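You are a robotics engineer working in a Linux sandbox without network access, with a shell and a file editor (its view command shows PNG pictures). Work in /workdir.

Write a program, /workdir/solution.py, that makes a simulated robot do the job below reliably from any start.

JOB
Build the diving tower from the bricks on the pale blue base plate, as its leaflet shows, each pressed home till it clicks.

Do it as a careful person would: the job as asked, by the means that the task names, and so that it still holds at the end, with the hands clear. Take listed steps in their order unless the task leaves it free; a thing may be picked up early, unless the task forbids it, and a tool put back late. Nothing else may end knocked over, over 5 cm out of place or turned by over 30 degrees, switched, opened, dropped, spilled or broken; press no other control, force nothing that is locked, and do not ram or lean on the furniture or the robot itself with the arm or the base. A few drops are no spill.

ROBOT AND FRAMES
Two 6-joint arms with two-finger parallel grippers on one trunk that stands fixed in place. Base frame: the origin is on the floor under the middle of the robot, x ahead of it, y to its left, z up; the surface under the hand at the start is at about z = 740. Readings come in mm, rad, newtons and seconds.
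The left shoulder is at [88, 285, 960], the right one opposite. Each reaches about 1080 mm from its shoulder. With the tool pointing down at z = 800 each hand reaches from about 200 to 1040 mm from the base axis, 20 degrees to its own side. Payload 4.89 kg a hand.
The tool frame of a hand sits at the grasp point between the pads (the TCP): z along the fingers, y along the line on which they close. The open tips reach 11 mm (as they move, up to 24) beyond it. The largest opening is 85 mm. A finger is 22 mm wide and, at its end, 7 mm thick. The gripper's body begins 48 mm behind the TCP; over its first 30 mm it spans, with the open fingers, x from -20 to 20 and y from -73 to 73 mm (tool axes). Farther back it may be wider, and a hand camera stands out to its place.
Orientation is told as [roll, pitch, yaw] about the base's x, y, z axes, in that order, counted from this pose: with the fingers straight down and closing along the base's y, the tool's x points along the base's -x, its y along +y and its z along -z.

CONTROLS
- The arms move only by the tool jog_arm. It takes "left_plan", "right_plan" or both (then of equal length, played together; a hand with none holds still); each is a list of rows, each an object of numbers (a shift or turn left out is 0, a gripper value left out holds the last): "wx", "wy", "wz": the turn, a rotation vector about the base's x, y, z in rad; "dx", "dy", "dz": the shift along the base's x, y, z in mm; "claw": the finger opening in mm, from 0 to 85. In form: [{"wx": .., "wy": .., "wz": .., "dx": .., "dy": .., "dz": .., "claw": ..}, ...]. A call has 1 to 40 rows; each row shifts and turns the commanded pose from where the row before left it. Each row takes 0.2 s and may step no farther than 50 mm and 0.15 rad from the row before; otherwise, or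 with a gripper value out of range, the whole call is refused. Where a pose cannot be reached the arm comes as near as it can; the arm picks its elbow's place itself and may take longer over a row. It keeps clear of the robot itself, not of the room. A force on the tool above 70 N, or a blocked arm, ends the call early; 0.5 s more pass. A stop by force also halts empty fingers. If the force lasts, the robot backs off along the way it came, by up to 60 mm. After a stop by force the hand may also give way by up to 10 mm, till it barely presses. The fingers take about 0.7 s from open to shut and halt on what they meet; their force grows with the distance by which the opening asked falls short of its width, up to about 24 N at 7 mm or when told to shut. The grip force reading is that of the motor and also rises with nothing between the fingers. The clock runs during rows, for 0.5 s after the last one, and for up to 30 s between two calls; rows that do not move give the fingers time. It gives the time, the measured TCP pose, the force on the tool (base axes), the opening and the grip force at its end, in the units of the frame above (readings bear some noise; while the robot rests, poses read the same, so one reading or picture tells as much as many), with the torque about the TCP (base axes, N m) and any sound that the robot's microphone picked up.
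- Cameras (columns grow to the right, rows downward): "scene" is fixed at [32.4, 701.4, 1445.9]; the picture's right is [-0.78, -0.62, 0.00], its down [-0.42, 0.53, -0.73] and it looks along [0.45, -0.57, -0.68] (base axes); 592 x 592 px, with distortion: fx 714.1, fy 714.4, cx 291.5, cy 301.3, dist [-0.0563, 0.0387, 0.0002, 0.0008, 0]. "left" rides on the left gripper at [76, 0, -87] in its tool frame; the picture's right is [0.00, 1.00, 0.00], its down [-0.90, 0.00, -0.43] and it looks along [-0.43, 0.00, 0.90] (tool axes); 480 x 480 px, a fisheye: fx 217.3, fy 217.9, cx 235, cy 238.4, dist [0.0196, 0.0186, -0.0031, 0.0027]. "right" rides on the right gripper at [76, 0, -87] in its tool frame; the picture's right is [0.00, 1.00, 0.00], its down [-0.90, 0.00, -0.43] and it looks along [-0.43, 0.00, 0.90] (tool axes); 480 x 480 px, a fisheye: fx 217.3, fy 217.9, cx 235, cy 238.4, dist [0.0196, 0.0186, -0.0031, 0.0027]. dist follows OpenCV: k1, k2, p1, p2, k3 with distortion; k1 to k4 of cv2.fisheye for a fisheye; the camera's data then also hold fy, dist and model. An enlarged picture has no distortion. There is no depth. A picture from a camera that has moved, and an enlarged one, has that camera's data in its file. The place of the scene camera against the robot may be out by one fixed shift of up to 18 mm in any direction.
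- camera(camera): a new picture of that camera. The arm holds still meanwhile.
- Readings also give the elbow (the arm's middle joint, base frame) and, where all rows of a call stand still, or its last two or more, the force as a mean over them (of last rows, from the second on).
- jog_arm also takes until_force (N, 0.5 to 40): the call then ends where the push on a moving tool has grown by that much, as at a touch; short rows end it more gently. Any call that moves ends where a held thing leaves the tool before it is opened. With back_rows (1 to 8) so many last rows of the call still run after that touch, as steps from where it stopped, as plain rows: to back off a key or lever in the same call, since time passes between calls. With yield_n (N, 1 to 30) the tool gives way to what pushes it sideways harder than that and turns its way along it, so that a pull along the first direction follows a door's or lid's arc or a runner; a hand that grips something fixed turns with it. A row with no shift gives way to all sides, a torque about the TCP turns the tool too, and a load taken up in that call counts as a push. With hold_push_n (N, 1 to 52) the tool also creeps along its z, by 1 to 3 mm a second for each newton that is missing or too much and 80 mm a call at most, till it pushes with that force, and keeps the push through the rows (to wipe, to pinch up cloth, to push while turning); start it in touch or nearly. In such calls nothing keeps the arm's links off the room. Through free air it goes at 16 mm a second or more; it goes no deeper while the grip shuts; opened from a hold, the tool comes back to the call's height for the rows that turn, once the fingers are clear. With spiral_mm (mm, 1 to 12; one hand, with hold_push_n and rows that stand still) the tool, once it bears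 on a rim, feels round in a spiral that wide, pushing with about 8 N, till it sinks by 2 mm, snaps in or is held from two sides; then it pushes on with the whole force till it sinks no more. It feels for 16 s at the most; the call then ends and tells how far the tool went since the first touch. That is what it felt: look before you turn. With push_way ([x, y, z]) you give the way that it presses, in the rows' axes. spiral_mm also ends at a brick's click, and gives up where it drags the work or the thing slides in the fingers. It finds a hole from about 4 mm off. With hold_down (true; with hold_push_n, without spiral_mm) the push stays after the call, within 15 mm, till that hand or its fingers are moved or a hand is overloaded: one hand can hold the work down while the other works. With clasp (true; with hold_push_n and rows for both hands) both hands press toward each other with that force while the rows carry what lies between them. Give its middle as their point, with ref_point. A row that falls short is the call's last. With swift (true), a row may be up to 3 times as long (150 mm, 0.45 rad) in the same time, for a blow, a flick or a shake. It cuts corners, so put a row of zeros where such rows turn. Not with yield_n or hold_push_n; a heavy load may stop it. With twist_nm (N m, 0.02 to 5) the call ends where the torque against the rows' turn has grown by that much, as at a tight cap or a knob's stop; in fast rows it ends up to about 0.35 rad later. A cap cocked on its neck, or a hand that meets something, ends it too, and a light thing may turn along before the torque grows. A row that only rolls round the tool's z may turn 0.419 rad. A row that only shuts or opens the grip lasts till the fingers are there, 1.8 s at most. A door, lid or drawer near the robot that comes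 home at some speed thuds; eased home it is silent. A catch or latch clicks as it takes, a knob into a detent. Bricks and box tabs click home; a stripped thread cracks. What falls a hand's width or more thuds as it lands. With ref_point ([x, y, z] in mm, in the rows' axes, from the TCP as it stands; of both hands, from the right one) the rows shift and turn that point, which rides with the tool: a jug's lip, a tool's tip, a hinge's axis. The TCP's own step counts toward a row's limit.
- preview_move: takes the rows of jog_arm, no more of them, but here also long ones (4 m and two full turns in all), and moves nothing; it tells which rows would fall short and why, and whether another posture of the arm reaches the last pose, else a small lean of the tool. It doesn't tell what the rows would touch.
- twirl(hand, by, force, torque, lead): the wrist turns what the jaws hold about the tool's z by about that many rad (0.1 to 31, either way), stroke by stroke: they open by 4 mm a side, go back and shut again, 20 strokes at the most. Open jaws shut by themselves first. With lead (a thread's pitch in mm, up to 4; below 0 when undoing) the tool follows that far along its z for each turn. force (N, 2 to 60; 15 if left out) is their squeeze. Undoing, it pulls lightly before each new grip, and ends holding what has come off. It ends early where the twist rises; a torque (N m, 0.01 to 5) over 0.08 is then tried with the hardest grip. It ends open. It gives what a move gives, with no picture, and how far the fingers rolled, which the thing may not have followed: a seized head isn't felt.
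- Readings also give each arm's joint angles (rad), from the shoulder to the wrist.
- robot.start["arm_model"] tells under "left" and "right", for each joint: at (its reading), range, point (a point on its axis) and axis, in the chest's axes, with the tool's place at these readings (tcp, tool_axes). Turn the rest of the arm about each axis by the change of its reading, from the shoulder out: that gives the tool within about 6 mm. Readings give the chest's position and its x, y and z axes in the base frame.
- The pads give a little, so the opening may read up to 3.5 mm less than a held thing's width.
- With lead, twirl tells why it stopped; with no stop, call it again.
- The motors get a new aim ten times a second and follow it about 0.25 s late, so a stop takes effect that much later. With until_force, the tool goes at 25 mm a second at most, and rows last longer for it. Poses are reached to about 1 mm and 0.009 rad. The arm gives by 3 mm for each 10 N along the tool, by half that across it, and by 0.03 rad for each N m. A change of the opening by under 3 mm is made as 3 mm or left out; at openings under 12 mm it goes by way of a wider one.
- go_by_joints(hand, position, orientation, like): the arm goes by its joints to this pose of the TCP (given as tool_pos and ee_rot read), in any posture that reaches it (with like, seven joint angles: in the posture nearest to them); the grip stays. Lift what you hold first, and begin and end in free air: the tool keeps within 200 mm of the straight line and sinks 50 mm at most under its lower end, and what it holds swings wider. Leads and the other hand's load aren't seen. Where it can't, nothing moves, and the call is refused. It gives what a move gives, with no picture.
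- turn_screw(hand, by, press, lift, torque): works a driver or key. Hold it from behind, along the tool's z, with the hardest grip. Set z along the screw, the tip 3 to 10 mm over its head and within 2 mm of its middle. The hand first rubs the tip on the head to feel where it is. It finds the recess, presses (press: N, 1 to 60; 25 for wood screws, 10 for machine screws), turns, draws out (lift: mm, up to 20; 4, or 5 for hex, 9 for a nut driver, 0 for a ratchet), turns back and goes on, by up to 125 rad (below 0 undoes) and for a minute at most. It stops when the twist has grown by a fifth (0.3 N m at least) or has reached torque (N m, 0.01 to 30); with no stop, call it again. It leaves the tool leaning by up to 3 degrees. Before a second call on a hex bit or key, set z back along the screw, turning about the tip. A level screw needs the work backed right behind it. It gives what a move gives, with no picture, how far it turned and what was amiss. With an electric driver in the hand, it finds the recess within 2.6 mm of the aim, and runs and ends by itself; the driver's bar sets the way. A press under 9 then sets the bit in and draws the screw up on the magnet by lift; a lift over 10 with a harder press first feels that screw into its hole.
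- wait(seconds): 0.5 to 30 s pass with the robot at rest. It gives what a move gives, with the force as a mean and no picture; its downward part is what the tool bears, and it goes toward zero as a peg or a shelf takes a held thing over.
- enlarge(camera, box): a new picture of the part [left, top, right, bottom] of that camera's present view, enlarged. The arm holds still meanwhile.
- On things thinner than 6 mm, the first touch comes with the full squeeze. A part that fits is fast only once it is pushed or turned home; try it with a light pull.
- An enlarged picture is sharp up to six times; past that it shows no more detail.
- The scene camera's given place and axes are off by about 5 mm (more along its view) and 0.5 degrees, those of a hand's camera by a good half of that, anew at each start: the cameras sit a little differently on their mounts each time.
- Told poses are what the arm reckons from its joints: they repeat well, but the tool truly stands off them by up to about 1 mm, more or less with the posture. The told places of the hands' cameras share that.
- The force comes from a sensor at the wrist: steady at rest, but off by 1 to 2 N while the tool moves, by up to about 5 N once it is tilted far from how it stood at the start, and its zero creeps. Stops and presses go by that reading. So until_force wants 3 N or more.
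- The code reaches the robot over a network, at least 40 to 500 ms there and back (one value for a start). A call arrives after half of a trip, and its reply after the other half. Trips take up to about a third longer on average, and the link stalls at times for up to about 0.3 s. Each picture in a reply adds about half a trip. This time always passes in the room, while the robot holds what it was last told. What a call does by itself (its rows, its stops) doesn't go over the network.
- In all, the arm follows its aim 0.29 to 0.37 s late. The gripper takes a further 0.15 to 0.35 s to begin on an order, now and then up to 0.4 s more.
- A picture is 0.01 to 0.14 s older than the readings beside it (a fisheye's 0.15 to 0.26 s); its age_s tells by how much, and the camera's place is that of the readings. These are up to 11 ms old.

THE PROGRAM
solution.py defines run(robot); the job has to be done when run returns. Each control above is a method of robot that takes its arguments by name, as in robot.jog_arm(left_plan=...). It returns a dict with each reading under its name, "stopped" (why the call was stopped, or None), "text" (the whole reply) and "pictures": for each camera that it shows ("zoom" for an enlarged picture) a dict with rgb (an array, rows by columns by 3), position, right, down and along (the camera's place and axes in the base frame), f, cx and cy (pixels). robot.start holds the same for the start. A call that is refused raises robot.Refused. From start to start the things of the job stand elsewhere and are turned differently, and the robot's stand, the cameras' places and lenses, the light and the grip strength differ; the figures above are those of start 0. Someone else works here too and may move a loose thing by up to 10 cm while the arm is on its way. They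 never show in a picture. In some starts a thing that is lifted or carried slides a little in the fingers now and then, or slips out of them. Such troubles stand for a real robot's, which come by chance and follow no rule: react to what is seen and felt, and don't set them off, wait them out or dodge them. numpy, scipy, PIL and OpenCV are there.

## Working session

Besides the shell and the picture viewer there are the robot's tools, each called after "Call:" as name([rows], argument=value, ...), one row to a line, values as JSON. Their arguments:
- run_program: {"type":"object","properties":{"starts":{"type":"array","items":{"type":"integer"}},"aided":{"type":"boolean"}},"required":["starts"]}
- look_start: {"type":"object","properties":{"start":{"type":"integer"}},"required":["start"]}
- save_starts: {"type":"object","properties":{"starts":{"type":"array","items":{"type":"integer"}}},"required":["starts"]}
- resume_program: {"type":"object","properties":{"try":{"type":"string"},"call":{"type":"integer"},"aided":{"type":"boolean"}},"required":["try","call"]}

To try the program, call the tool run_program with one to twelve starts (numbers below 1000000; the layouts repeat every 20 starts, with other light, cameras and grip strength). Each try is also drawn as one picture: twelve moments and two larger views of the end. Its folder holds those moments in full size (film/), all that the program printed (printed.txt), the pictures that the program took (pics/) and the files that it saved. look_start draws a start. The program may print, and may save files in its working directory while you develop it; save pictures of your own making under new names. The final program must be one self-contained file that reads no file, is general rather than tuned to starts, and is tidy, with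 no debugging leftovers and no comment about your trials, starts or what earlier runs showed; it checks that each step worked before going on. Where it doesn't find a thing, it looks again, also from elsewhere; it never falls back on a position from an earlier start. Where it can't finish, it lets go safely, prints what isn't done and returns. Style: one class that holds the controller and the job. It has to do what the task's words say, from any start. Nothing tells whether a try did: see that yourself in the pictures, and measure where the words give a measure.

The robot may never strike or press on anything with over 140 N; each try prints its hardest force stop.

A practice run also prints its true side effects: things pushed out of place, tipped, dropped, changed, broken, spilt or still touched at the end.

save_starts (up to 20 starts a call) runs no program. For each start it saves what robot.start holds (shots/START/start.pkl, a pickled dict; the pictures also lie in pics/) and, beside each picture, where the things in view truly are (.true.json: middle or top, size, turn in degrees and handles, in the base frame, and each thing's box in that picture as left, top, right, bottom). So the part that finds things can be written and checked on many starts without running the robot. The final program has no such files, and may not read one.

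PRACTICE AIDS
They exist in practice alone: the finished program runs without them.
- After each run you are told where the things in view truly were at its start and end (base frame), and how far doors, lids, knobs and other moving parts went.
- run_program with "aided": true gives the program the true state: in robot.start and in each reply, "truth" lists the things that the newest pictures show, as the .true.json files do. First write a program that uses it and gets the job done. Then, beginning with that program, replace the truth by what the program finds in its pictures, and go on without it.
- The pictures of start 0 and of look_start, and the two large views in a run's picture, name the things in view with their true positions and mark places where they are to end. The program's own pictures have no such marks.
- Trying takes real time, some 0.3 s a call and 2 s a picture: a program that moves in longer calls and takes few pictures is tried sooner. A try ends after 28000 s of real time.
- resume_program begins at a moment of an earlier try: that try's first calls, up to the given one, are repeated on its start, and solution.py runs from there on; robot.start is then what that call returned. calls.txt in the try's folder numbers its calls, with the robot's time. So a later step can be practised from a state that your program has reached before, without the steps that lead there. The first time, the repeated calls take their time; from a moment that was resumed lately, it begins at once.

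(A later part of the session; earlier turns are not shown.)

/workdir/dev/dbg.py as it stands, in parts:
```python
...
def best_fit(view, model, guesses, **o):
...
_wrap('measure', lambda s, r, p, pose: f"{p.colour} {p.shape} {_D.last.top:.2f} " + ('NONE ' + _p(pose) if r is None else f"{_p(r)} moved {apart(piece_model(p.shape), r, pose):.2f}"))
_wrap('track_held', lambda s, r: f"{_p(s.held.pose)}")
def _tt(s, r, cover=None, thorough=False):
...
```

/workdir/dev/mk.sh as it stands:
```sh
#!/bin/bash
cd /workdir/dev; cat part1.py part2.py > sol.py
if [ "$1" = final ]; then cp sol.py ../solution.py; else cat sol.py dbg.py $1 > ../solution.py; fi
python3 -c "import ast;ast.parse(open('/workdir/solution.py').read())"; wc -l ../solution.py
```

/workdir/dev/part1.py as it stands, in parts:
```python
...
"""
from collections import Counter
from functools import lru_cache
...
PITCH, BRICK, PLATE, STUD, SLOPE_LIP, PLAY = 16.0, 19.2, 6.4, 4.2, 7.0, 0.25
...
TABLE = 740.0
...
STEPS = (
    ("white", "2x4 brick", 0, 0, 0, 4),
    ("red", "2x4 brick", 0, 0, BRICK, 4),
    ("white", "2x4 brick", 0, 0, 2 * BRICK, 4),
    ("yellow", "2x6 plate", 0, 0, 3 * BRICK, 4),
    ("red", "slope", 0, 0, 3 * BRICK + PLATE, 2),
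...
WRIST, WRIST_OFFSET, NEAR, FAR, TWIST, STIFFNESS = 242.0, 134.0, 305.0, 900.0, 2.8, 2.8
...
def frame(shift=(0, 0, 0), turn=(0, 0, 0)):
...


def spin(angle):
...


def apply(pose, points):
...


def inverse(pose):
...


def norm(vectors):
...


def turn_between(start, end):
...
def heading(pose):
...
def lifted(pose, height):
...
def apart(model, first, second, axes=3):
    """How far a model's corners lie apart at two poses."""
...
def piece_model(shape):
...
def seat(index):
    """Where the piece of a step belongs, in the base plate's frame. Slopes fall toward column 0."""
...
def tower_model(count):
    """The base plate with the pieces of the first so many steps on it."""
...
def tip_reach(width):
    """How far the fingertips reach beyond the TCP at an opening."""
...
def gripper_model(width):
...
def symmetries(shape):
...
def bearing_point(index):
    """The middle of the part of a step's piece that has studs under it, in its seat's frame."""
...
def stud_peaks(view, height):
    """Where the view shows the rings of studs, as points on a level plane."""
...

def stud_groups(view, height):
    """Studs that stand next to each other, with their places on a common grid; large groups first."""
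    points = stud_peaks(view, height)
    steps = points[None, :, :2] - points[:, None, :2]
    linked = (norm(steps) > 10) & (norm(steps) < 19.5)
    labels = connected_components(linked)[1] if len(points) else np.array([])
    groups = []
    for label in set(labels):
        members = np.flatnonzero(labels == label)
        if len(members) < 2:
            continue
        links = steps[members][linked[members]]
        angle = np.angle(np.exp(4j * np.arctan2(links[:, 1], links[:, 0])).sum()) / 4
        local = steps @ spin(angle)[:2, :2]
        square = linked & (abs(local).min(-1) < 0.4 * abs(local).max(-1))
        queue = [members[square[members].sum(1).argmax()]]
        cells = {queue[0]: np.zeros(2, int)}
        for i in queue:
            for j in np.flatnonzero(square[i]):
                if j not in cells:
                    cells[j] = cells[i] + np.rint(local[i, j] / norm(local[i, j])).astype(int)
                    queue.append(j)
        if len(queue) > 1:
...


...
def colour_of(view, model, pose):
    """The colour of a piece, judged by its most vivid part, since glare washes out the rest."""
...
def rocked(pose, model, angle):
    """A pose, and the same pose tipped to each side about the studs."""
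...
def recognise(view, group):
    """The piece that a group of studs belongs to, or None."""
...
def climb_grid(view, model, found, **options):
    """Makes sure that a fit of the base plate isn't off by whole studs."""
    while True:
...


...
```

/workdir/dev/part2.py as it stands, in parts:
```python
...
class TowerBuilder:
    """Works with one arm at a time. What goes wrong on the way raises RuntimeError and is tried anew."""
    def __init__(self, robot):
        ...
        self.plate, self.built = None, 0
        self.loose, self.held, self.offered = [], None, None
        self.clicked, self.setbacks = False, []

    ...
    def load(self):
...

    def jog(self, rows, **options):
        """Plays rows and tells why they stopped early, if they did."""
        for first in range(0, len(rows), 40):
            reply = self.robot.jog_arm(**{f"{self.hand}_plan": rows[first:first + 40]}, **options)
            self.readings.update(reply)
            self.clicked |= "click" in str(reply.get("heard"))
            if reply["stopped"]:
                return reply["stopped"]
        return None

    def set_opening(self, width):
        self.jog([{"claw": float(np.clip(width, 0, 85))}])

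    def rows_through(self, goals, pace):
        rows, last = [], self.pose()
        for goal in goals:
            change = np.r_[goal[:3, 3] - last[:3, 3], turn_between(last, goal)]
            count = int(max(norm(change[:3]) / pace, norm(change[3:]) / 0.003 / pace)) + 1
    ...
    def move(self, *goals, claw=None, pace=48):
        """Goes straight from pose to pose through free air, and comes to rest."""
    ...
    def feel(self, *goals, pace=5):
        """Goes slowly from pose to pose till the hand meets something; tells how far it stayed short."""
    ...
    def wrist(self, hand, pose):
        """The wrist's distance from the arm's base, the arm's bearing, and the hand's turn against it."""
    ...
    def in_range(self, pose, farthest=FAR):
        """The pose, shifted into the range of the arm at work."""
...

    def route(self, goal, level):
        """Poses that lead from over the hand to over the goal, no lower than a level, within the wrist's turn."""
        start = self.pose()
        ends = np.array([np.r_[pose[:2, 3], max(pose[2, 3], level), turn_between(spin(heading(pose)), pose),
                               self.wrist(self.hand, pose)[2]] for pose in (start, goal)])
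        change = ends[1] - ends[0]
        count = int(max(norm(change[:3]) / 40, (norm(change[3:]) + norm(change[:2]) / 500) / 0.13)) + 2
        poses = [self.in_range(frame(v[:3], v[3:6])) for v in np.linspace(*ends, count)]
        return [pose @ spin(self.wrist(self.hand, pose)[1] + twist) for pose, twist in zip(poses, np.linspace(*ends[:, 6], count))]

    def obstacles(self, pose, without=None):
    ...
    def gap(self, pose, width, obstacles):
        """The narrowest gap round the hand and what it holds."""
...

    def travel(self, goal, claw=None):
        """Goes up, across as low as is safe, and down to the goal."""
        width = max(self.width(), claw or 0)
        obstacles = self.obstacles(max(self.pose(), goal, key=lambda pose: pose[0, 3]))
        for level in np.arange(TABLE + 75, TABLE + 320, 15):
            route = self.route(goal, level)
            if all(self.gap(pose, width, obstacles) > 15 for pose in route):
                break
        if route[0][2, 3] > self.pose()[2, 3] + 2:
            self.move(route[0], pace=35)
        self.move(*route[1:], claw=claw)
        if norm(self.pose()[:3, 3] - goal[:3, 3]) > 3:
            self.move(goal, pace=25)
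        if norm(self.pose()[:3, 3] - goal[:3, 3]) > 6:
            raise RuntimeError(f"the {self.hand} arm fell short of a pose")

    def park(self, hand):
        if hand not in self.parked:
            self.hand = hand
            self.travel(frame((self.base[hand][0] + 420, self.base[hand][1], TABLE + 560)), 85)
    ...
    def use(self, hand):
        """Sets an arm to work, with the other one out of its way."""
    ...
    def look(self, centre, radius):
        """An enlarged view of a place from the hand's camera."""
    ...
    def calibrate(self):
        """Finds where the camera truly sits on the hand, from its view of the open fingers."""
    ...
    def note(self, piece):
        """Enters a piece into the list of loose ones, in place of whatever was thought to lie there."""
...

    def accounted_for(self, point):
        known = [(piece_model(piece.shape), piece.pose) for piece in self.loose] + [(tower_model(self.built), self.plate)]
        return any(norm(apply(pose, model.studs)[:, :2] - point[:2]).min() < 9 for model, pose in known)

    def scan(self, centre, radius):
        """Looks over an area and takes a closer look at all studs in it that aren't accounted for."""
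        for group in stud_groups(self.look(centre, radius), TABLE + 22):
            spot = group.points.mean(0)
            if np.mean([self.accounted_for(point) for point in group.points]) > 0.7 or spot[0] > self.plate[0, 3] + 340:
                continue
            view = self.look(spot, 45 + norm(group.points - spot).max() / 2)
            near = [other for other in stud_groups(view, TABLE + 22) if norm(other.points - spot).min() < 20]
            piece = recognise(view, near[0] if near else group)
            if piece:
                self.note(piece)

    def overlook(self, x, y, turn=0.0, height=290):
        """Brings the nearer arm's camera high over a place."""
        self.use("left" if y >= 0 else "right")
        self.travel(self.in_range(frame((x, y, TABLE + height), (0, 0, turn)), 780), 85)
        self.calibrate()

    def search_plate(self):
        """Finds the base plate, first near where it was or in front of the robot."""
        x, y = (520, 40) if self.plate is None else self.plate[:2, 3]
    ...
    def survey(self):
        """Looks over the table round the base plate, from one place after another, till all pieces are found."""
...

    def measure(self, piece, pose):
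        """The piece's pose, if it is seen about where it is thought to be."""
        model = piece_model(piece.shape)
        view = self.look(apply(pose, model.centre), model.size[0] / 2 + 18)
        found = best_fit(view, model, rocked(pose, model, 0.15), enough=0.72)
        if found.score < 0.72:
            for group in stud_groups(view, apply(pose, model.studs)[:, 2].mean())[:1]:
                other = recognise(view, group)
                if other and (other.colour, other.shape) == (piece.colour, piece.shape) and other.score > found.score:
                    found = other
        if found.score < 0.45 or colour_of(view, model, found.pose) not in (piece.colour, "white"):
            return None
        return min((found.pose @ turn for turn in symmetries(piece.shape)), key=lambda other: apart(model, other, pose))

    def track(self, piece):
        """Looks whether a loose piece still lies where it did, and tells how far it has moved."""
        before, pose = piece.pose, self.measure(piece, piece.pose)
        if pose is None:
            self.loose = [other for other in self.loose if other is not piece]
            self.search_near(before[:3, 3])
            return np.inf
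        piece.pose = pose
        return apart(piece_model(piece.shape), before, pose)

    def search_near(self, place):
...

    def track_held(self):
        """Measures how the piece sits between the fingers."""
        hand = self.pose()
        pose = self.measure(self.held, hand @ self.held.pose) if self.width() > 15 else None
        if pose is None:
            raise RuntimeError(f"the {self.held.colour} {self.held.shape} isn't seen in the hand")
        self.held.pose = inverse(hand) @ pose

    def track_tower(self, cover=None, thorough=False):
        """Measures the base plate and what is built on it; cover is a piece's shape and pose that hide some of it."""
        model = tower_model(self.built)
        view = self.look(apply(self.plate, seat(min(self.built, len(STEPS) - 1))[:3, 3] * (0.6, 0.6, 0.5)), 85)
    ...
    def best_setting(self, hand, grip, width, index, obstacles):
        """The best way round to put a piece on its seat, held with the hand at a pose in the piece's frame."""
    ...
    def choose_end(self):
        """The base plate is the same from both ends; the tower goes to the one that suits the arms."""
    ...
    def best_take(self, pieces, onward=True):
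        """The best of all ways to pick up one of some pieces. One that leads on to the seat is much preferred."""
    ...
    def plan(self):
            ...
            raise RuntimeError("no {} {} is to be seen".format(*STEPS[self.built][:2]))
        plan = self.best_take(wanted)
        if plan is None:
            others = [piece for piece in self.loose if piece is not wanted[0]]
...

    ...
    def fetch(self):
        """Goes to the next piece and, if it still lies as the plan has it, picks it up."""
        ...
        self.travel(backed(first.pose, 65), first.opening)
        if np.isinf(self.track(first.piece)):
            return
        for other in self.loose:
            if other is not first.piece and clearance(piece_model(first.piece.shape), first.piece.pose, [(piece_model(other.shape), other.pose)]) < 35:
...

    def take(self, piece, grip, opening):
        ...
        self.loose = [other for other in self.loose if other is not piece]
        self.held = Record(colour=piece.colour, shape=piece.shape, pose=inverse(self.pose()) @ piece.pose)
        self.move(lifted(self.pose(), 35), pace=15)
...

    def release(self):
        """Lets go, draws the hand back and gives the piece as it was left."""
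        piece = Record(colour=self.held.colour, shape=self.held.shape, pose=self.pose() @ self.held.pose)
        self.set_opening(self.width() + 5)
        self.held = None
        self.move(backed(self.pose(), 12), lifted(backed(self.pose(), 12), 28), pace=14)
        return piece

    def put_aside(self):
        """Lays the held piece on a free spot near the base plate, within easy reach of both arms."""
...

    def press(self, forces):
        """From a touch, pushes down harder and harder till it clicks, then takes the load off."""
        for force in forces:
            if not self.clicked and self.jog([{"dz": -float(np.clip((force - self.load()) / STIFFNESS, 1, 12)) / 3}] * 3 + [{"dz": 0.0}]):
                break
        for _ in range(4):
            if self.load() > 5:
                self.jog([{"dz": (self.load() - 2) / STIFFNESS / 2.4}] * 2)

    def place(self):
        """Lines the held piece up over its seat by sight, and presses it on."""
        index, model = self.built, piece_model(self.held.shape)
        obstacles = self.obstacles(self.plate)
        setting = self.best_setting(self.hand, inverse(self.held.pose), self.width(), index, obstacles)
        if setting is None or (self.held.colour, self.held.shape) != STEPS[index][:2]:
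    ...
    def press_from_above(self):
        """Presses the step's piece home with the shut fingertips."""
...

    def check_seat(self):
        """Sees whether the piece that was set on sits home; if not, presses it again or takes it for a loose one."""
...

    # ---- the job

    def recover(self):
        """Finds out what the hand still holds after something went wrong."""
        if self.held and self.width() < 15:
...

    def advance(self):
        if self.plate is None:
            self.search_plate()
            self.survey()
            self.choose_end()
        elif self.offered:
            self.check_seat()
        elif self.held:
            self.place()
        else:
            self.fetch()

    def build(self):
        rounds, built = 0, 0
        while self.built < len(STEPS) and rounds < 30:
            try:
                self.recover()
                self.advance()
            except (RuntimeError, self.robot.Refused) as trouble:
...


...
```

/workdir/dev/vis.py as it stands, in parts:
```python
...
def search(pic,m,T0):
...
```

```bash
cd /workdir/dev; python3 - <<'E'
import re
s=open('part2.py').read()
def sub(name,new):
    global s
    m=re.search(r'    def '+name+r'\(self.*?(?=\n    def |\n    # ----|\n\n\ndef )',s,re.S)
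    assert m,name
    s=s[:m.start()]+new.strip('\n')+('\n' if not s[m.end():].startswith('\n\n\ndef') else '')+s[m.end():]
sub('jog','''
    def jog(self, rows, **options):
        """Plays rows and tells why they stopped early, if they did."""
        stopped = None
        while rows and not stopped:
            reply = self.robot.jog_arm(**{f"{self.hand}_plan": rows[:40]}, **options)
            self.readings.update(reply)
            rows, stopped = rows[40:], reply["stopped"]
            for sound in re.findall("click|pop", str(reply.get("heard"))):
                self.clicked = sound == "click"
        if self.held and "left the tool" in str(stopped):
            self.readings.update(self.robot.wait(seconds=1))
        if self.held and self.width() < 8:
            piece, self.held, self.lost_at = self.held, None, self.pose()[:3, 3]
            raise RuntimeError(f"the {piece.colour} {piece.shape} slipped out of the fingers")
        return stopped
''')
sub('route','''
    def route(self, goal, level):
        """Poses that lead from over the hand to over the goal, no lower than a level, within the wrist's turn."""
        ends = np.array([np.r_[pose[:2, 3], max(pose[2, 3], level), turn_between(spin(heading(pose)), pose),
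                               self.wrist(self.hand, pose)[2]] for pose in (self.pose(), goal)])
        change = ends[1] - ends[0]
        count = int(max(norm(change[:3]) / 36, (norm(change[3:]) + norm(change[:2]) / 500) / 0.13)) + 2
        poses = [self.in_range(frame(v[:3], v[3:6])) for v in np.linspace(*ends, count)]
        return [pose @ spin(self.wrist(self.hand, pose)[1] + twist) for pose, twist in zip(poses, np.linspace(*ends[:, 6], count))]
''')
sub('travel','''
    def travel(self, goal, claw=None):
        """Goes up, across as low as is safe, and down to the goal. Fingers that hold something stay shut."""
        claw = None if self.held else claw
        width = max(self.width(), claw or 0)
        obstacles = self.obstacles(max(self.pose(), goal, key=lambda pose: pose[0, 3]))
        route = self.route(goal, TABLE + 75)
        needs = np.array([next((h for h in range(0, 240, 12) if self.gap(lifted(pose, h), width, obstacles) > 14), 240) for pose in route])
        steps_away = abs(np.arange(len(route))[:, None] - np.arange(len(route)))
        route = [lifted(pose, h) for pose, h in zip(route, (needs - 20 * (steps_away - 2).clip(0)).max(1))]
        if route[0][2, 3] > self.pose()[2, 3] + 2:
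            self.move(route[0], pace=35)
        self.move(*route[1:], claw=claw)
        for _ in range(2):
            if norm(self.pose()[:3, 3] - goal[:3, 3]) > 3:
                self.move(goal, pace=25)
        if norm(self.pose()[:3, 3] - goal[:3, 3]) > 6:
            raise RuntimeError(f"the {self.hand} arm fell short of a pose")
''')
sub('scan','''
    def scan(self, centre, radius):
        """Looks over an area and takes a closer look at all studs in it that aren't accounted for."""
        built_on = apply(self.plate, tower_model(self.built).studs)
        for group in stud_groups(self.look(centre, radius), TABLE + 22, built_on):
            spot = group.points.mean(0)
            if np.mean([self.accounted_for(point) for point in group.points]) > 0.7 or spot[0] > self.plate[0, 3] + 340:
                continue
            view = self.look(spot, 45 + norm(group.points - spot).max() / 2)
            near = [other for other in stud_groups(view, TABLE + 22, built_on) if norm(other.points - spot).min() < 20]
            piece = recognise(view, near[0] if near else group)
            if piece:
                self.note(piece)
''')
sub('accounted_for','''
    def accounted_for(self, point):
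        return any(norm(apply(piece.pose, piece_model(piece.shape).studs)[:, :2] - point[:2]).min() < 9 for piece in self.loose)
''')
sub('overlook','''
    def overlook(self, x, y, turn=0.0, height=290):
        """Brings the nearer arm's camera high over a place; an arm that holds a piece stays at work."""
        if not self.held:
            self.use("left" if y >= 0 else "right")
        self.travel(self.in_range(frame((x, y, TABLE + height), (0, 0, turn)), 780), 85)
        self.calibrate()
''')
sub('measure','''
    def measure(self, piece, pose):
        """The piece's pose, if it is seen about where it is thought to be."""
        model = piece_model(piece.shape)
        view = self.look(apply(pose, model.centre), model.size[0] / 2 + 18)
        found = best_fit(view, model, rocked(pose, model, 0.15), enough=0.68)
        if found.score < 0.6:
            shifted = [pose @ frame(shift) for shift in product((-7, 0, 7), (-7, 0, 7), (-5, 0, 5))]
            found = best_fit(view, model, [found.pose] + rocked(pose, model, 0.4) + shifted, enough=0.68)
        if found.score < 0.45 or norm(turn_between(pose, found.pose)) > 0.8:
            return None
        if apart(model, found.pose, pose) > 2 and colour_of(view, model, found.pose) == "blue":
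            return None
        return climb_grid(view, model, found).pose if found.score < 0.68 else found.pose
''')
sub('track','''
    def track(self, piece):
        """Looks whether a loose piece still lies where it did, and tells how far it has moved."""
        before, pose = piece.pose, self.measure(piece, piece.pose)
        if pose is None:
            self.loose, self.lost_at = [other for other in self.loose if other is not piece], before[:3, 3]
            raise RuntimeError(f"the {piece.colour} {piece.shape} isn't where it was last seen")
        piece.pose = pose
        return apart(piece_model(piece.shape), before, pose)
''')
sub('track_held','''
    def track_held(self):
        """Measures how the piece sits between the fingers. One that isn't seen to sit well is laid down again."""
        hand = self.pose()
        pose = self.measure(self.held, hand @ self.held.pose)
        if pose is not None:
            self.held.pose = inverse(hand) @ pose
        if pose is None or abs(self.width() - self.held.width) > 3.5:
            self.held.doubts += 1
            raise RuntimeError(f"the {self.held.colour} {self.held.shape} isn't seen to sit well in the hand")
''')
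sub('press','''
    def press(self, forces):
        """From a touch, pushes down harder and harder till it clicks, and takes the load off. Tells how far it sank."""
        touch = self.pose()[2, 3]
        for force in forces:
            if self.clicked or self.load() > 28 and touch - self.pose()[2, 3] < 0.7:
                break
            if self.jog([{"dz": -float(np.clip((force - self.load()) / STIFFNESS + 1, 1, 12)) / 3}] * 3 + [{"dz": 0.0}]):
                break
        for _ in range(4):
            if self.load() > 5:
                self.jog([{"dz": (self.load() - 2) / STIFFNESS / 2.4}] * 2)
        return touch - self.pose()[2, 3]
''')
sub('place','''
    def line_up(self, over_seat):
        """Brings the held piece to just over its seat, as exactly as the arm's smallest steps allow."""
        corners = piece_model(self.held.shape).corners * (1, 1, 0)
        for number in range(7):
            self.track_held()
            self.track_tower((self.held.shape, self.pose() @ self.held.pose))
            hand, goal = self.pose(), over_seat(8)
            errors = (apply(goal @ self.held.pose, corners) - apply(hand @ self.held.pose, corners))[:, :2]
            turn = turn_between(hand, goal)
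            if norm(errors).max() < 0.5 + 0.06 * number and norm(turn) < 0.02:
                return
            turn[abs(turn) < 0.007] = 0
            middle = apply(hand @ self.held.pose, (0, 0, 0))
            shift = np.r_[errors.mean(0) * (0.7 if norm(errors.mean(0)) < 1.5 else 1), goal[2, 3] - hand[2, 3]]
            self.move(frame(middle + shift, turn) @ frame(-middle) @ hand, pace=10)

    def place(self):
        """Brings the held piece over its seat and presses it on."""
        index, obstacles = self.built, self.obstacles(self.plate)
        setting = self.best_setting(self.hand, inverse(self.held.pose), self.width(), index, obstacles)
        if setting is None or (self.held.colour, self.held.shape) != STEPS[index][:2] or self.held.doubts > 1:
            self.put_aside()
            return

        def over_seat(height):
            return lifted(self.plate @ seat(index) @ setting.turn @ inverse(self.held.pose), height)

        height = next((h for h in range(25, 130, 10) if self.gap(over_seat(h), self.width(), obstacles) > 12), 130)
        self.travel(over_seat(height))
        self.track_held()
        self.track_tower((self.held.shape, self.pose() @ self.held.pose), thorough=True)
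        if norm(over_seat(height)[:3, 3] - self.pose()[:3, 3]) > 10:
            return
        if self.feel(over_seat(height), over_seat(8), pace=10) > 3:
            self.held.doubts += 1
            self.move(lifted(self.pose(), 20), pace=15)
            raise RuntimeError("the hand met something on its way to the seat")
        tips = apply(over_seat(0), gripper_model(round(self.width())).tips).reshape(-1, 3)
        on_studs = tips[:, 2].min() < self.plate[2, 3] + PLATE + STUD + 0.5
        off_centre = norm(apply(inverse(self.plate @ seat(index)), tips.mean(0))[:2] - bearing_point(index)[:2]) > 12
        for tries_left in range(3, -1, -1):
            self.line_up(over_seat)
            self.clicked = False
            self.feel(lifted(self.pose(), -9), pace=2)
            sank = self.press((12,) if on_studs else (16,) if off_centre else (24, 36, 48))
            if self.clicked or on_studs or sank > 0.9 or not tries_left:
                break
            self.move(lifted(self.pose(), 6), pace=6)
        self.offered = self.release()
''')
sub('check_seat','''
    def misfit(self, piece):
        """How far a piece that was set on is seen to lie aside of its seat, and how far it stands proud."""
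        model = piece_model(piece.shape)
        pose = self.measure(piece, piece.pose)
        if pose is None:
            self.travel(self.in_range(lifted(self.pose(), 50)), 60)
            pose = self.measure(piece, piece.pose)
        if pose is None:
            self.offered, self.lost_at = None, piece.pose[:3, 3]
            raise RuntimeError(f"the {piece.colour} {piece.shape} isn't on its seat")
        piece.pose = pose
        self.track_tower((piece.shape, pose))
        home = min((self.plate @ seat(self.built) @ turn for turn in symmetries(piece.shape)), key=lambda other: apart(model, other, pose))
        return apart(model, home, pose, axes=2), (apply(pose, model.centre) - apply(home, model.centre))[2]

    def check_seat(self):
        """Sees whether the piece that was set on sits home; if not, presses it again or takes it for a loose one."""
        piece = self.offered
        aside, proud = self.misfit(piece)
        for _ in range(2):
            if aside < 2.5 and not (self.clicked and proud < 2):
                self.press_from_above()
                aside, proud = self.misfit(piece)
                if proud > 2.5:
                    break
        self.offered = None
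        if aside < 2.5 and proud < (2 if self.clicked else 0.5):
            print("Step {}: the {} {} is home.".format(self.built + 2, *STEPS[self.built][:2]))
            self.built += 1
        else:
            self.loose.append(piece)
''')
sub('recover','')
sub('advance','''
    def advance(self):
        if self.plate is None:
            self.search_plate()
            self.survey()
            self.choose_end()
        elif self.lost_at is not None:
            place, self.lost_at = self.lost_at, None
            self.search_near(place)
            self.survey()
        elif self.offered:
            self.check_seat()
        elif self.held:
            self.place()
        else:
            self.fetch()
''')
s=s.replace("                self.recover()\n","")
s=s.replace("self.loose, self.held, self.offered = [], None, None","self.loose, self.held, self.offered, self.lost_at = [], None, None, None")
s=s.replace("""        if np.isinf(self.track(first.piece)):
            return
""","        self.track(first.piece)\n")
s=s.replace("pose=inverse(self.pose()) @ piece.pose)","pose=inverse(self.pose()) @ piece.pose, width=grip.width, doubts=0)")
s=s.replace("""        self.set_opening(self.width() + 5)
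        self.held = None
""","""        self.held = None
        self.set_opening(self.width() + 5)
""")
s=s.replace("""        plan = self.best_take(wanted)
""","""        on_plate = [piece for piece in self.loose if (abs(apply(inverse(self.plate), piece.pose[:3, 3])[:2]) < (90, 58)).all()]
        plan = next((self.best_take([piece], any(piece is other for other in wanted)) for piece in on_plate), None) or self.best_take(wanted)
""")
s=s.replace("rounds < 30","rounds < 22")
s=s.replace("# ---- the job\n\n\n","# ---- the job\n\n")
open('part2.py','w').write(s)
s=open('part1.py').read()
s=s.replace("from collections import Counter","import re\nfrom collections import Counter")
s=s.replace('''def stud_groups(view, height):
    """Studs that stand next to each other, with their places on a common grid; large groups first."""
    points = stud_peaks(view, height)
''','''def stud_groups(view, height, known=()):
    """Studs that stand next to each other, with their places on a common grid; large groups first."""
    points = stud_peaks(view, height)
    if len(known):
        rays = known - view.eye
        points = points[cKDTree(view.eye + rays * (height - view.eye[2]) / rays[:, 2:]).query(points)[0] > 4]
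''')
s=s.replace("Makes sure that a fit of the base plate isn't off by whole studs.","Makes sure that a fit isn't off by whole studs.")
open('part1.py','w').write(s)
s=open('dbg.py').read()
s+='''
_press0 = TowerBuilder.press
def _press1(self, forces):
    e = 'top'
    if self.held:
        m = piece_model(self.held.shape); pose = self.pose() @ self.held.pose
        home = min((self.plate @ seat(self.built) @ t for t in symmetries(self.held.shape)), key=lambda o: apart(m, o, pose)); d = inverse(home) @ pose
        e = f"{d[0,3]:.2f} {d[1,3]:.2f} {d[2,3]:.2f} " + ' '.join(f'{v:.2f}' for v in np.degrees(turn_between(np.eye(4), d))) + f" tip {-self.held.pose[2,3]-tip_reach(self.width()):.1f}"
    r = _press0(self, forces)
    print(f"  PRESS {self.built+2} {e} sank {r:.1f} click {self.clicked}")
    return r
TowerBuilder.press = _press1
_upd = TowerBuilder.search_near
def _sn(self, place):
    for k in range(1):
        t = self.robot.camera(camera='scene').get('truth', [])
        print('  TRUTH', [(x['name'].replace('two-by-', '')[:14], x['centre'], x['yaw'], x['tilt']) for x in t if 'two-by' in x['name'] and norm(np.array(x['centre'][:2]) - place[:2]) < 160], 'lost at', place)
    return _upd(self, place)
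TowerBuilder.search_near = _sn
'''
open('dbg.py','w').write(s)
E
./mk.sh; python3 t9.py 0; grep -n "def " part2.py | wc -l
```

```text
1182 ../solution.py
0 end -29 3.8s l1 l2 l7/len l12 l4 l5/len l21 l3 l2 l4 1.6s
54
```

Call:
run_program(starts=[22,23,24,25,26,27,28,29,30,31], aided=true)

```text
start 22: the program ran to its end; ended at 1611 s after 1208 calls; force stops 0; side effects: none; picture: runs/012_start22/film.png
truly, at the start (base frame, mm): light blue base plate middle [488.0, 156.0, 751.0], turned 177.0 degrees; white two-by-four brick middle [334.0, 124.0, 756.0], turned -42.0 degrees; red two-by-four brick middle [550.0, 380.0, 758.0], turned -106.0 degrees; white two-by-four brick middle [652.0, 128.0, 758.0], turned -49.0 degrees; yellow two-by-six building plate middle [555.0, 272.0, 751.0], turned 28.0 degrees; red two-by-two sloped brick middle [606.0, 364.0, 758.0], turned 17.0 degrees; red two-by-four brick middle [572.0, -237.0, 752.0], turned 7.0 degrees; yellow two-by-six building plate middle [394.0, -66.0, 751.0], turned -92.0 degrees; orange two-by-three building plate middle [598.0, -78.0, 751.0], turned 24.0 degrees; green two-by-two brick middle [431.0, 328.0, 758.0], turned -82.0 degrees; green two-by-two sloped brick middle [334.0, -103.0, 758.0], turned 31.0 degrees; tower staircase middle [625.0, -400.0, 775.0], turned -90.0 degrees; brick work board middle [503.0, 133.0, 743.0], turned -94.0 degrees; diving tower leaflet middle [828.0, 60.0, 873.0], turned -82.0 degrees; slide tower middle [625.0, -480.0, 781.0], turned -90.0 degrees; beaded lane line middle [725.0, -475.0, 763.0], turned -90.0 degrees
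truly, at the end (base frame, mm): light blue base plate middle [488.0, 160.0, 751.0], turned 177.0 degrees; white two-by-four brick middle [534.0, 126.0, 764.0], turned -3.0 degrees; red two-by-four brick middle [538.0, 190.0, 764.0], turned 177.0 degrees; white two-by-four brick middle [534.0, 126.0, 802.0], turned -3.0 degrees; yellow two-by-six building plate middle [519.0, 127.0, 815.0], turned -3.0 degrees; red two-by-two sloped brick middle [551.0, 125.0, 828.0], turned -3.0 degrees; red two-by-four brick middle [534.0, 126.0, 783.0], turned -3.0 degrees; yellow two-by-six building plate middle [522.0, 191.0, 779.0], turned -3.0 degrees; orange two-by-three building plate middle [599.0, -78.0, 751.0], turned 24.0 degrees; green two-by-two brick middle [432.0, 327.0, 758.0], turned -82.0 degrees; green two-by-two sloped brick middle [334.0, -103.0, 758.0], turned 31.0 degrees
.2] 0.86
   jog 1511 r n14  [ 479.8 -420.6 1300.1] h0.2 t0.2 F[0.5 1.2 1.1] w84.8  
   jog 1514 l n11  [ 683.9  356.1 1029.7] h-0.2 t0.1 F[0.4 0.5 0.5] w85.1  
 calibrate #759 (0.2s): left [-74.7   0.5  88.3] 0.79
   jog 1520 l n11  [ 479.4  419.7 1300.7] h-0.0 t0.4 F[ 1.4  1.1 -0.8] w85.1  
   jog 1524 r n16  [ 683.8  -43.5 1029.2] h0.2 t0.3 F[0.3 0.3 1.1] w84.8  
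 calibrate #762 (0.0s): right [-76.3  -2.9  85.2] 0.86
   jog 1532 r n16  [ 479.4 -420.5 1300.8] h-0.1 t0.3 F[-0.1  1.2  0.8] w84.8  
   jog 1535 l n11  [ 343.7  255.9 1029.2] h0.5 t0.2 F[0.9 0.3 0. ] w85.1  
 calibrate #766 (0.3s): left [-74.7   0.5  88.3] 0.79
   jog 1541 l n8  [ 343.4   56.1 1029.9] h-0.4 t0.1 F[0.9 0.8 0.5] w85.1  
 calibrate #771 (0.2s): left [-74.7   0.5  88.3] 0.79
Trying anew: the base plate isn't to be seen.
 measure #775 (0.1s): yellow 2x6 plate 0.82 [521.1 189.4 771.3] h176.9 t1.6 moved 1.17
   jog 1548 l n7  [ 504.2  155.4 1029.9] h-0.1 t0.2 F[0.4 0.6 0.2] w85.1  
 calibrate #777 (0.2s): left [-74.7   0.5  88.3] 0.79
   jog 1553 l n6  [ 683.8  155.6 1029.5] h0.4 t0.3 F[ 0.5  0.3 -0.4] w85.1  
 calibrate #781 (0.2s): left [-74.7   0.5  88.3] 0.79
   jog 1561 l n9  [ 503.7  355.4 1030.8] h-0.3 t0.1 F[0.9 0.5 0.3] w85.1  
 calibrate #785 (0.2s): left [-74.7   0.5  88.3] 0.79
   jog 1566 l n9  [ 479.1  420.1 1300.8] h0.2 t0.3 F[ 0.3  0.5 -0.5] w85.1  
   jog 1570 r n14  [ 502.9  -44.4 1030. ] h-0.1 t0.4 F[0.5 0.  1.2] w84.8  
 calibrate #788 (0.0s): right [-76.3  -2.9  85.2] 0.86
   jog 1576 r n14  [ 479.6 -420.5 1300.9] h0.2 t0.3 F[0.9 1.1 1. ] w84.8  
   jog 1579 l n11  [ 683.5  355.8 1030.3] h0.0 t0.1 F[0.6 0.6 0.2] w85.1  
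 calibrate #792 (0.2s): left [-74.7   0.5  88.3] 0.79
   jog 1584 l n11  [ 479.7  420.2 1300. ] h0.0 t0.2 F[ 0.5 -0.2 -0.1] w85.1  
   jog 1588 r n16  [ 684.2  -43.4 1029.9] h-0.1 t0.5 F[0.4 1.1 1.1] w84.8  
 calibrate #795 (0.0s): right [-76.3  -2.9  85.2] 0.86
   jog 1595 r n16  [ 479.6 -420.4 1299.8] h0.1 t0.3 F[0.8 1.1 1. ] w84.8  
   jog 1598 l n11  [ 343.8  256.4 1029.8] h-0.2 t0.0 F[0.8 0.9 0.7] w85.1  
 calibrate #799 (0.2s): left [-74.7   0.5  88.3] 0.79
   jog 1604 l n9  [ 343.9   55.4 1029.5] h-0.0 t0.2 F[0.9 1.6 0.1] w85.1  
 calibrate #804 (0.2s): left [-74.7   0.5  88.3] 0.79
Trying anew: the base plate isn't to be seen.
   jog 1611 l n15  [ 480.   419.6 1300.1] h0.2 t0.0 F[ 1.3  0.8 -0.7] w85.1  
Not done; still to be set on: yellow 2x6 plate, orange 2x3 plate, green 2x2 brick, green slope.
 build #807 (456.7s): real 2212 sim 1611.1

start 23: the program ran to its end; ended at 520 s after 376 calls; force stops 0; side effects: none; picture: runs/012_start23/film.png
truly, at the start (base frame, mm): light blue base plate middle [489.0, 123.0, 751.0], turned -91.0 degrees; white two-by-four brick middle [369.0, -33.0, 758.0], turned 159.0 degrees; red two-by-four brick middle [426.0, 416.0, 758.0], turned 143.0 degrees; white two-by-four brick middle [641.0, 378.0, 757.0], turned 84.0 degrees; yellow two-by-six building plate middle [550.0, 394.0, 751.0], turned 15.0 degrees; red two-by-two sloped brick middle [619.0, 69.0, 758.0], turned 100.0 degrees; red two-by-four brick middle [576.0, -197.0, 756.0], turned -135.0 degrees; yellow two-by-six building plate middle [341.0, 208.0, 751.0], turned 107.0 degrees; orange two-by-three building plate middle [664.0, 248.0, 745.0], turned -161.0 degrees; green two-by-two brick middle [318.0, 354.0, 755.0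], turned -109.0 degrees; green two-by-two sloped brick middle [357.0, -133.0, 758.0], turned 162.0 degrees; diving tower leaflet middle [828.0, 35.0, 873.0], turned -91.0 degrees; brick work board middle [478.0, 123.0, 743.0], turned -92.0 degrees; tower staircase middle [625.0, -400.0, 775.0], turned -90.0 degrees; slide tower middle [625.0, -480.0, 781.0], turned -90.0 degrees
truly, at the end (base frame, mm): light blue base plate middle [490.0, 122.0, 751.0], turned -91.0 degrees; white two-by-four brick middle [458.0, 74.0, 764.0], turned -91.0 degrees; red two-by-four brick middle [522.0, 73.0, 764.0], turned 89.0 degrees; white two-by-four brick middle [458.0, 74.0, 803.0], turned 89.0 degrees; yellow two-by-six building plate middle [458.0, 90.0, 815.0], turned -91.0 degrees; red two-by-two sloped brick middle [458.0, 58.0, 828.0], turned -91.0 degrees; red two-by-four brick middle [458.0, 74.0, 783.0], turned -91.0 degrees; yellow two-by-six building plate middle [522.0, 89.0, 777.0], turned -91.0 degrees; orange two-by-three building plate middle [523.0, 177.0, 758.0], turned 89.0 degrees; green two-by-two brick middle [459.0, 186.0, 764.0], turned -1.0 degrees; green two-by-two sloped brick middle [459.0, 186.0, 783.0], turned -90.0 degrees
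 #143 (0.0s): green slope right grip [ 0.   0.  27.8] h180.0 t0.0 open 45.5 cost 2.3
   jog 482 r n2  [ 357.2 -132.6  814.6] h-17.8 t0.1 F[ 0.  -0.5  1.1] w45.1  
   jog 483 r n2  [ 357.6 -132.3  806.4] h-17.8 t0.4 F[-0.3  0.3  1.5] w45.1  
 measure #144 (0.0s): green slope 0.88 [ 357.7 -132.7  746.5] h162.4 t0.2 moved 0.36
   jog 486 r n8 uf [ 358.4 -132.4  779.7] h-17.8 t0.2 F[ 0.5 -0.7  1.1] w45.1  
   jog 487 r n4 uf [ 357.1 -133.2  774.6] h-17.8 t0.3 F[-0.3 -0.3  1.1] w45.1  
   jog 489 r n1  [ 357.2 -133.2  774.7] h-17.8 t0.3 F[ 0.  -0.3  1.4] w31.7  
   jog 491 r n4  [ 357.1 -133.1  809.1] h-17.8 t0.3 F[ 0.1 -0.1  0.3] w31.7  
 measure #145 (0.0s): green slope 0.74 [ 357.8 -133.2  780.6] h162.2 t0.4 moved 0.95
 track_held #145 (0.0s): [  0.6   0.  -28.5] h-180.0 t0.7
   jog 493 r n2  [ 357.1 -133.3  815.6] h-17.8 t0.2 F[ 0.1  0.  -0.3] w31.7  
   jog 497 r n18  [459.  185.3 872.5] h89.4 t1.2 F[ 0.3 -1.4  0.9] w31.7  
   jog 499 r n3  [459.1 185.2 826.4] h89.3 t0.7 F[-0.1 -0.9  0.9] w31.7  
 measure #146 (0.0s): green slope 0.77 [459.  186.1 798.2] h-91.0 t1.2 moved 0.81
 track_held #146 (0.0s): [  0.6  -0.  -28.3] h179.6 t0.6
 track_tower #147 (1.1s): 0.62 [489.7 122.1 746.3] h89.3 t0.4 OFF 0.15 0.15 25.82 rot [ 0.4  1.1 -0.4] apart 0.76
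   jog 502 r n4 uf [459.3 185.6 808.2] h89.8 t0.6 F[-0.1 -0.3  1. ] w31.7  
 measure #148 (0.0s): green slope 0.76 [459.  185.6 780.2] h-90.7 t0.5 moved 0.68
 track_held #148 (0.0s): [  0.1   0.  -28. ] h179.5 t0.3
 track_tower #149 (0.1s): 0.64 [489.8 121.7 746.2] h89.3 t0.4 OFF 0.33 0.27 8.03 rot [-0.1 -0.7 -0. ] apart 0.48
   jog 505 r n6 uf [459.2 186.  803.5] h89.7 t0.6 F[-0.4 -0.1  0.7] w31.7 TOUCH 
   jog 507 r n4  [459.2 186.  800.3] h89.7 t0.6 F[-2.7 -4.2 14.7] w31.7  HEARD click
   jog 508 r n2  [459.2 186.1 800.3] h89.8 t0.6 F[-1.  -1.8  7. ] w31.7  
   jog 509 r n2  [459.3 186.1 800.3] h89.8 t0.6 F[-0.7 -1.7  4.5] w31.7  
  PRESS 11 -0.05 0.19 3.33 -0.07 -0.69 -0.12 tip 4.7 sank 3.2 click True
   jog 512 r n1  [459.2 186.  800.3] h89.8 t0.6 F[ 0.3 -0.4  1. ] w36.5  
   jog 514 r n5  [459.1 186.1 839.2] h89.8 t0.6 F[0.  0.1 0.9] w36.5  
 measure #150 (0.0s): green slope 0.86 [458.9 186.5 772.6] h-90.2 t0.8 moved 0.70
 track_tower #151 (0.1s): 0.63 [490.  121.9 746.2] h89.3 t0.5 OFF -0.23 -0.13 0.28 rot [-0.1  0.3  0.5] apart 0.45
Step 11: the green slope is home.
   jog 520 r n23  [ 479.5 -420.8 1299.3] h0.2 t0.2 F[ 0.4 -0.1  0.8] w85.2  
The diving tower is built.
 build #151 (47.3s): real 946 sim 519.7

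start 24: the program ran to its end; ended at 558 s after 434 calls; force stops 0; side effects: none; picture: runs/012_start24/film.png
truly, at the start (base frame, mm): light blue base plate middle [500.0, 23.0, 751.0], turned -89.0 degrees; white two-by-four brick middle [506.0, -129.0, 758.0], turned -27.0 degrees; red two-by-four brick middle [378.0, 322.0, 758.0], turned 96.0 degrees; white two-by-four brick middle [636.0, 246.0, 758.0], turned 80.0 degrees; yellow two-by-six building plate middle [430.0, 353.0, 749.0], turned -92.0 degrees; red two-by-two sloped brick middle [598.0, 49.0, 758.0], turned 124.0 degrees; red two-by-four brick middle [478.0, -216.0, 758.0], turned -4.0 degrees; yellow two-by-six building plate middle [337.0, 86.0, 751.0], turned -23.0 degrees; orange two-by-three building plate middle [640.0, -158.0, 751.0], turned 151.0 degrees; green two-by-two brick middle [387.0, 200.0, 758.0], turned 101.0 degrees; green two-by-two sloped brick middle [480.0, -318.0, 752.0], turned -4.0 degrees; diving tower leaflet middle [830.0, 106.0, 873.0], turned -78.0 degrees; brick work board middle [489.0, 23.0, 743.0], turned -90.0 degrees; tower staircase middle [625.0, -500.0, 775.0], turned -90.0 degrees
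truly, at the end (base frame, mm): light blue base plate middle [501.0, 23.0, 751.0], turned -90.0 degrees; white two-by-four brick middle [469.0, -25.0, 764.0], turned 90.0 degrees; red two-by-four brick middle [533.0, -25.0, 764.0], turned 90.0 degrees; white two-by-four brick middle [470.0, -25.0, 803.0], turned -90.0 degrees; yellow two-by-six building plate middle [533.0, -9.0, 777.0], turned 90.0 degrees; red two-by-two sloped brick middle [470.0, -41.0, 828.0], turned -90.0 degrees; red two-by-four brick middle [469.0, -25.0, 783.0], turned 90.0 degrees; yellow two-by-six building plate middle [470.0, -9.0, 815.0], turned -90.0 degrees; orange two-by-three building plate middle [533.0, 79.0, 758.0], turned -90.0 degrees; green two-by-two brick middle [469.0, 87.0, 764.0], turned 90.0 degrees; green two-by-two sloped brick middle [469.0, 87.0, 783.0], turned -90.0 degrees
 0.3 -28.1] h0.7 t0.5
 track_tower #168 (0.1s): 0.60 [501.2  24.1 746.2] h90.3 t0.7 OFF -0.12 0.64 7.93 rot [ 0.1 -0.   0. ] apart 0.76
   jog 531 r n2  [468.5  87.6 807.9] h-90.3 t1.0 F[ 0.1 -0.3 -0.6] w31.6  
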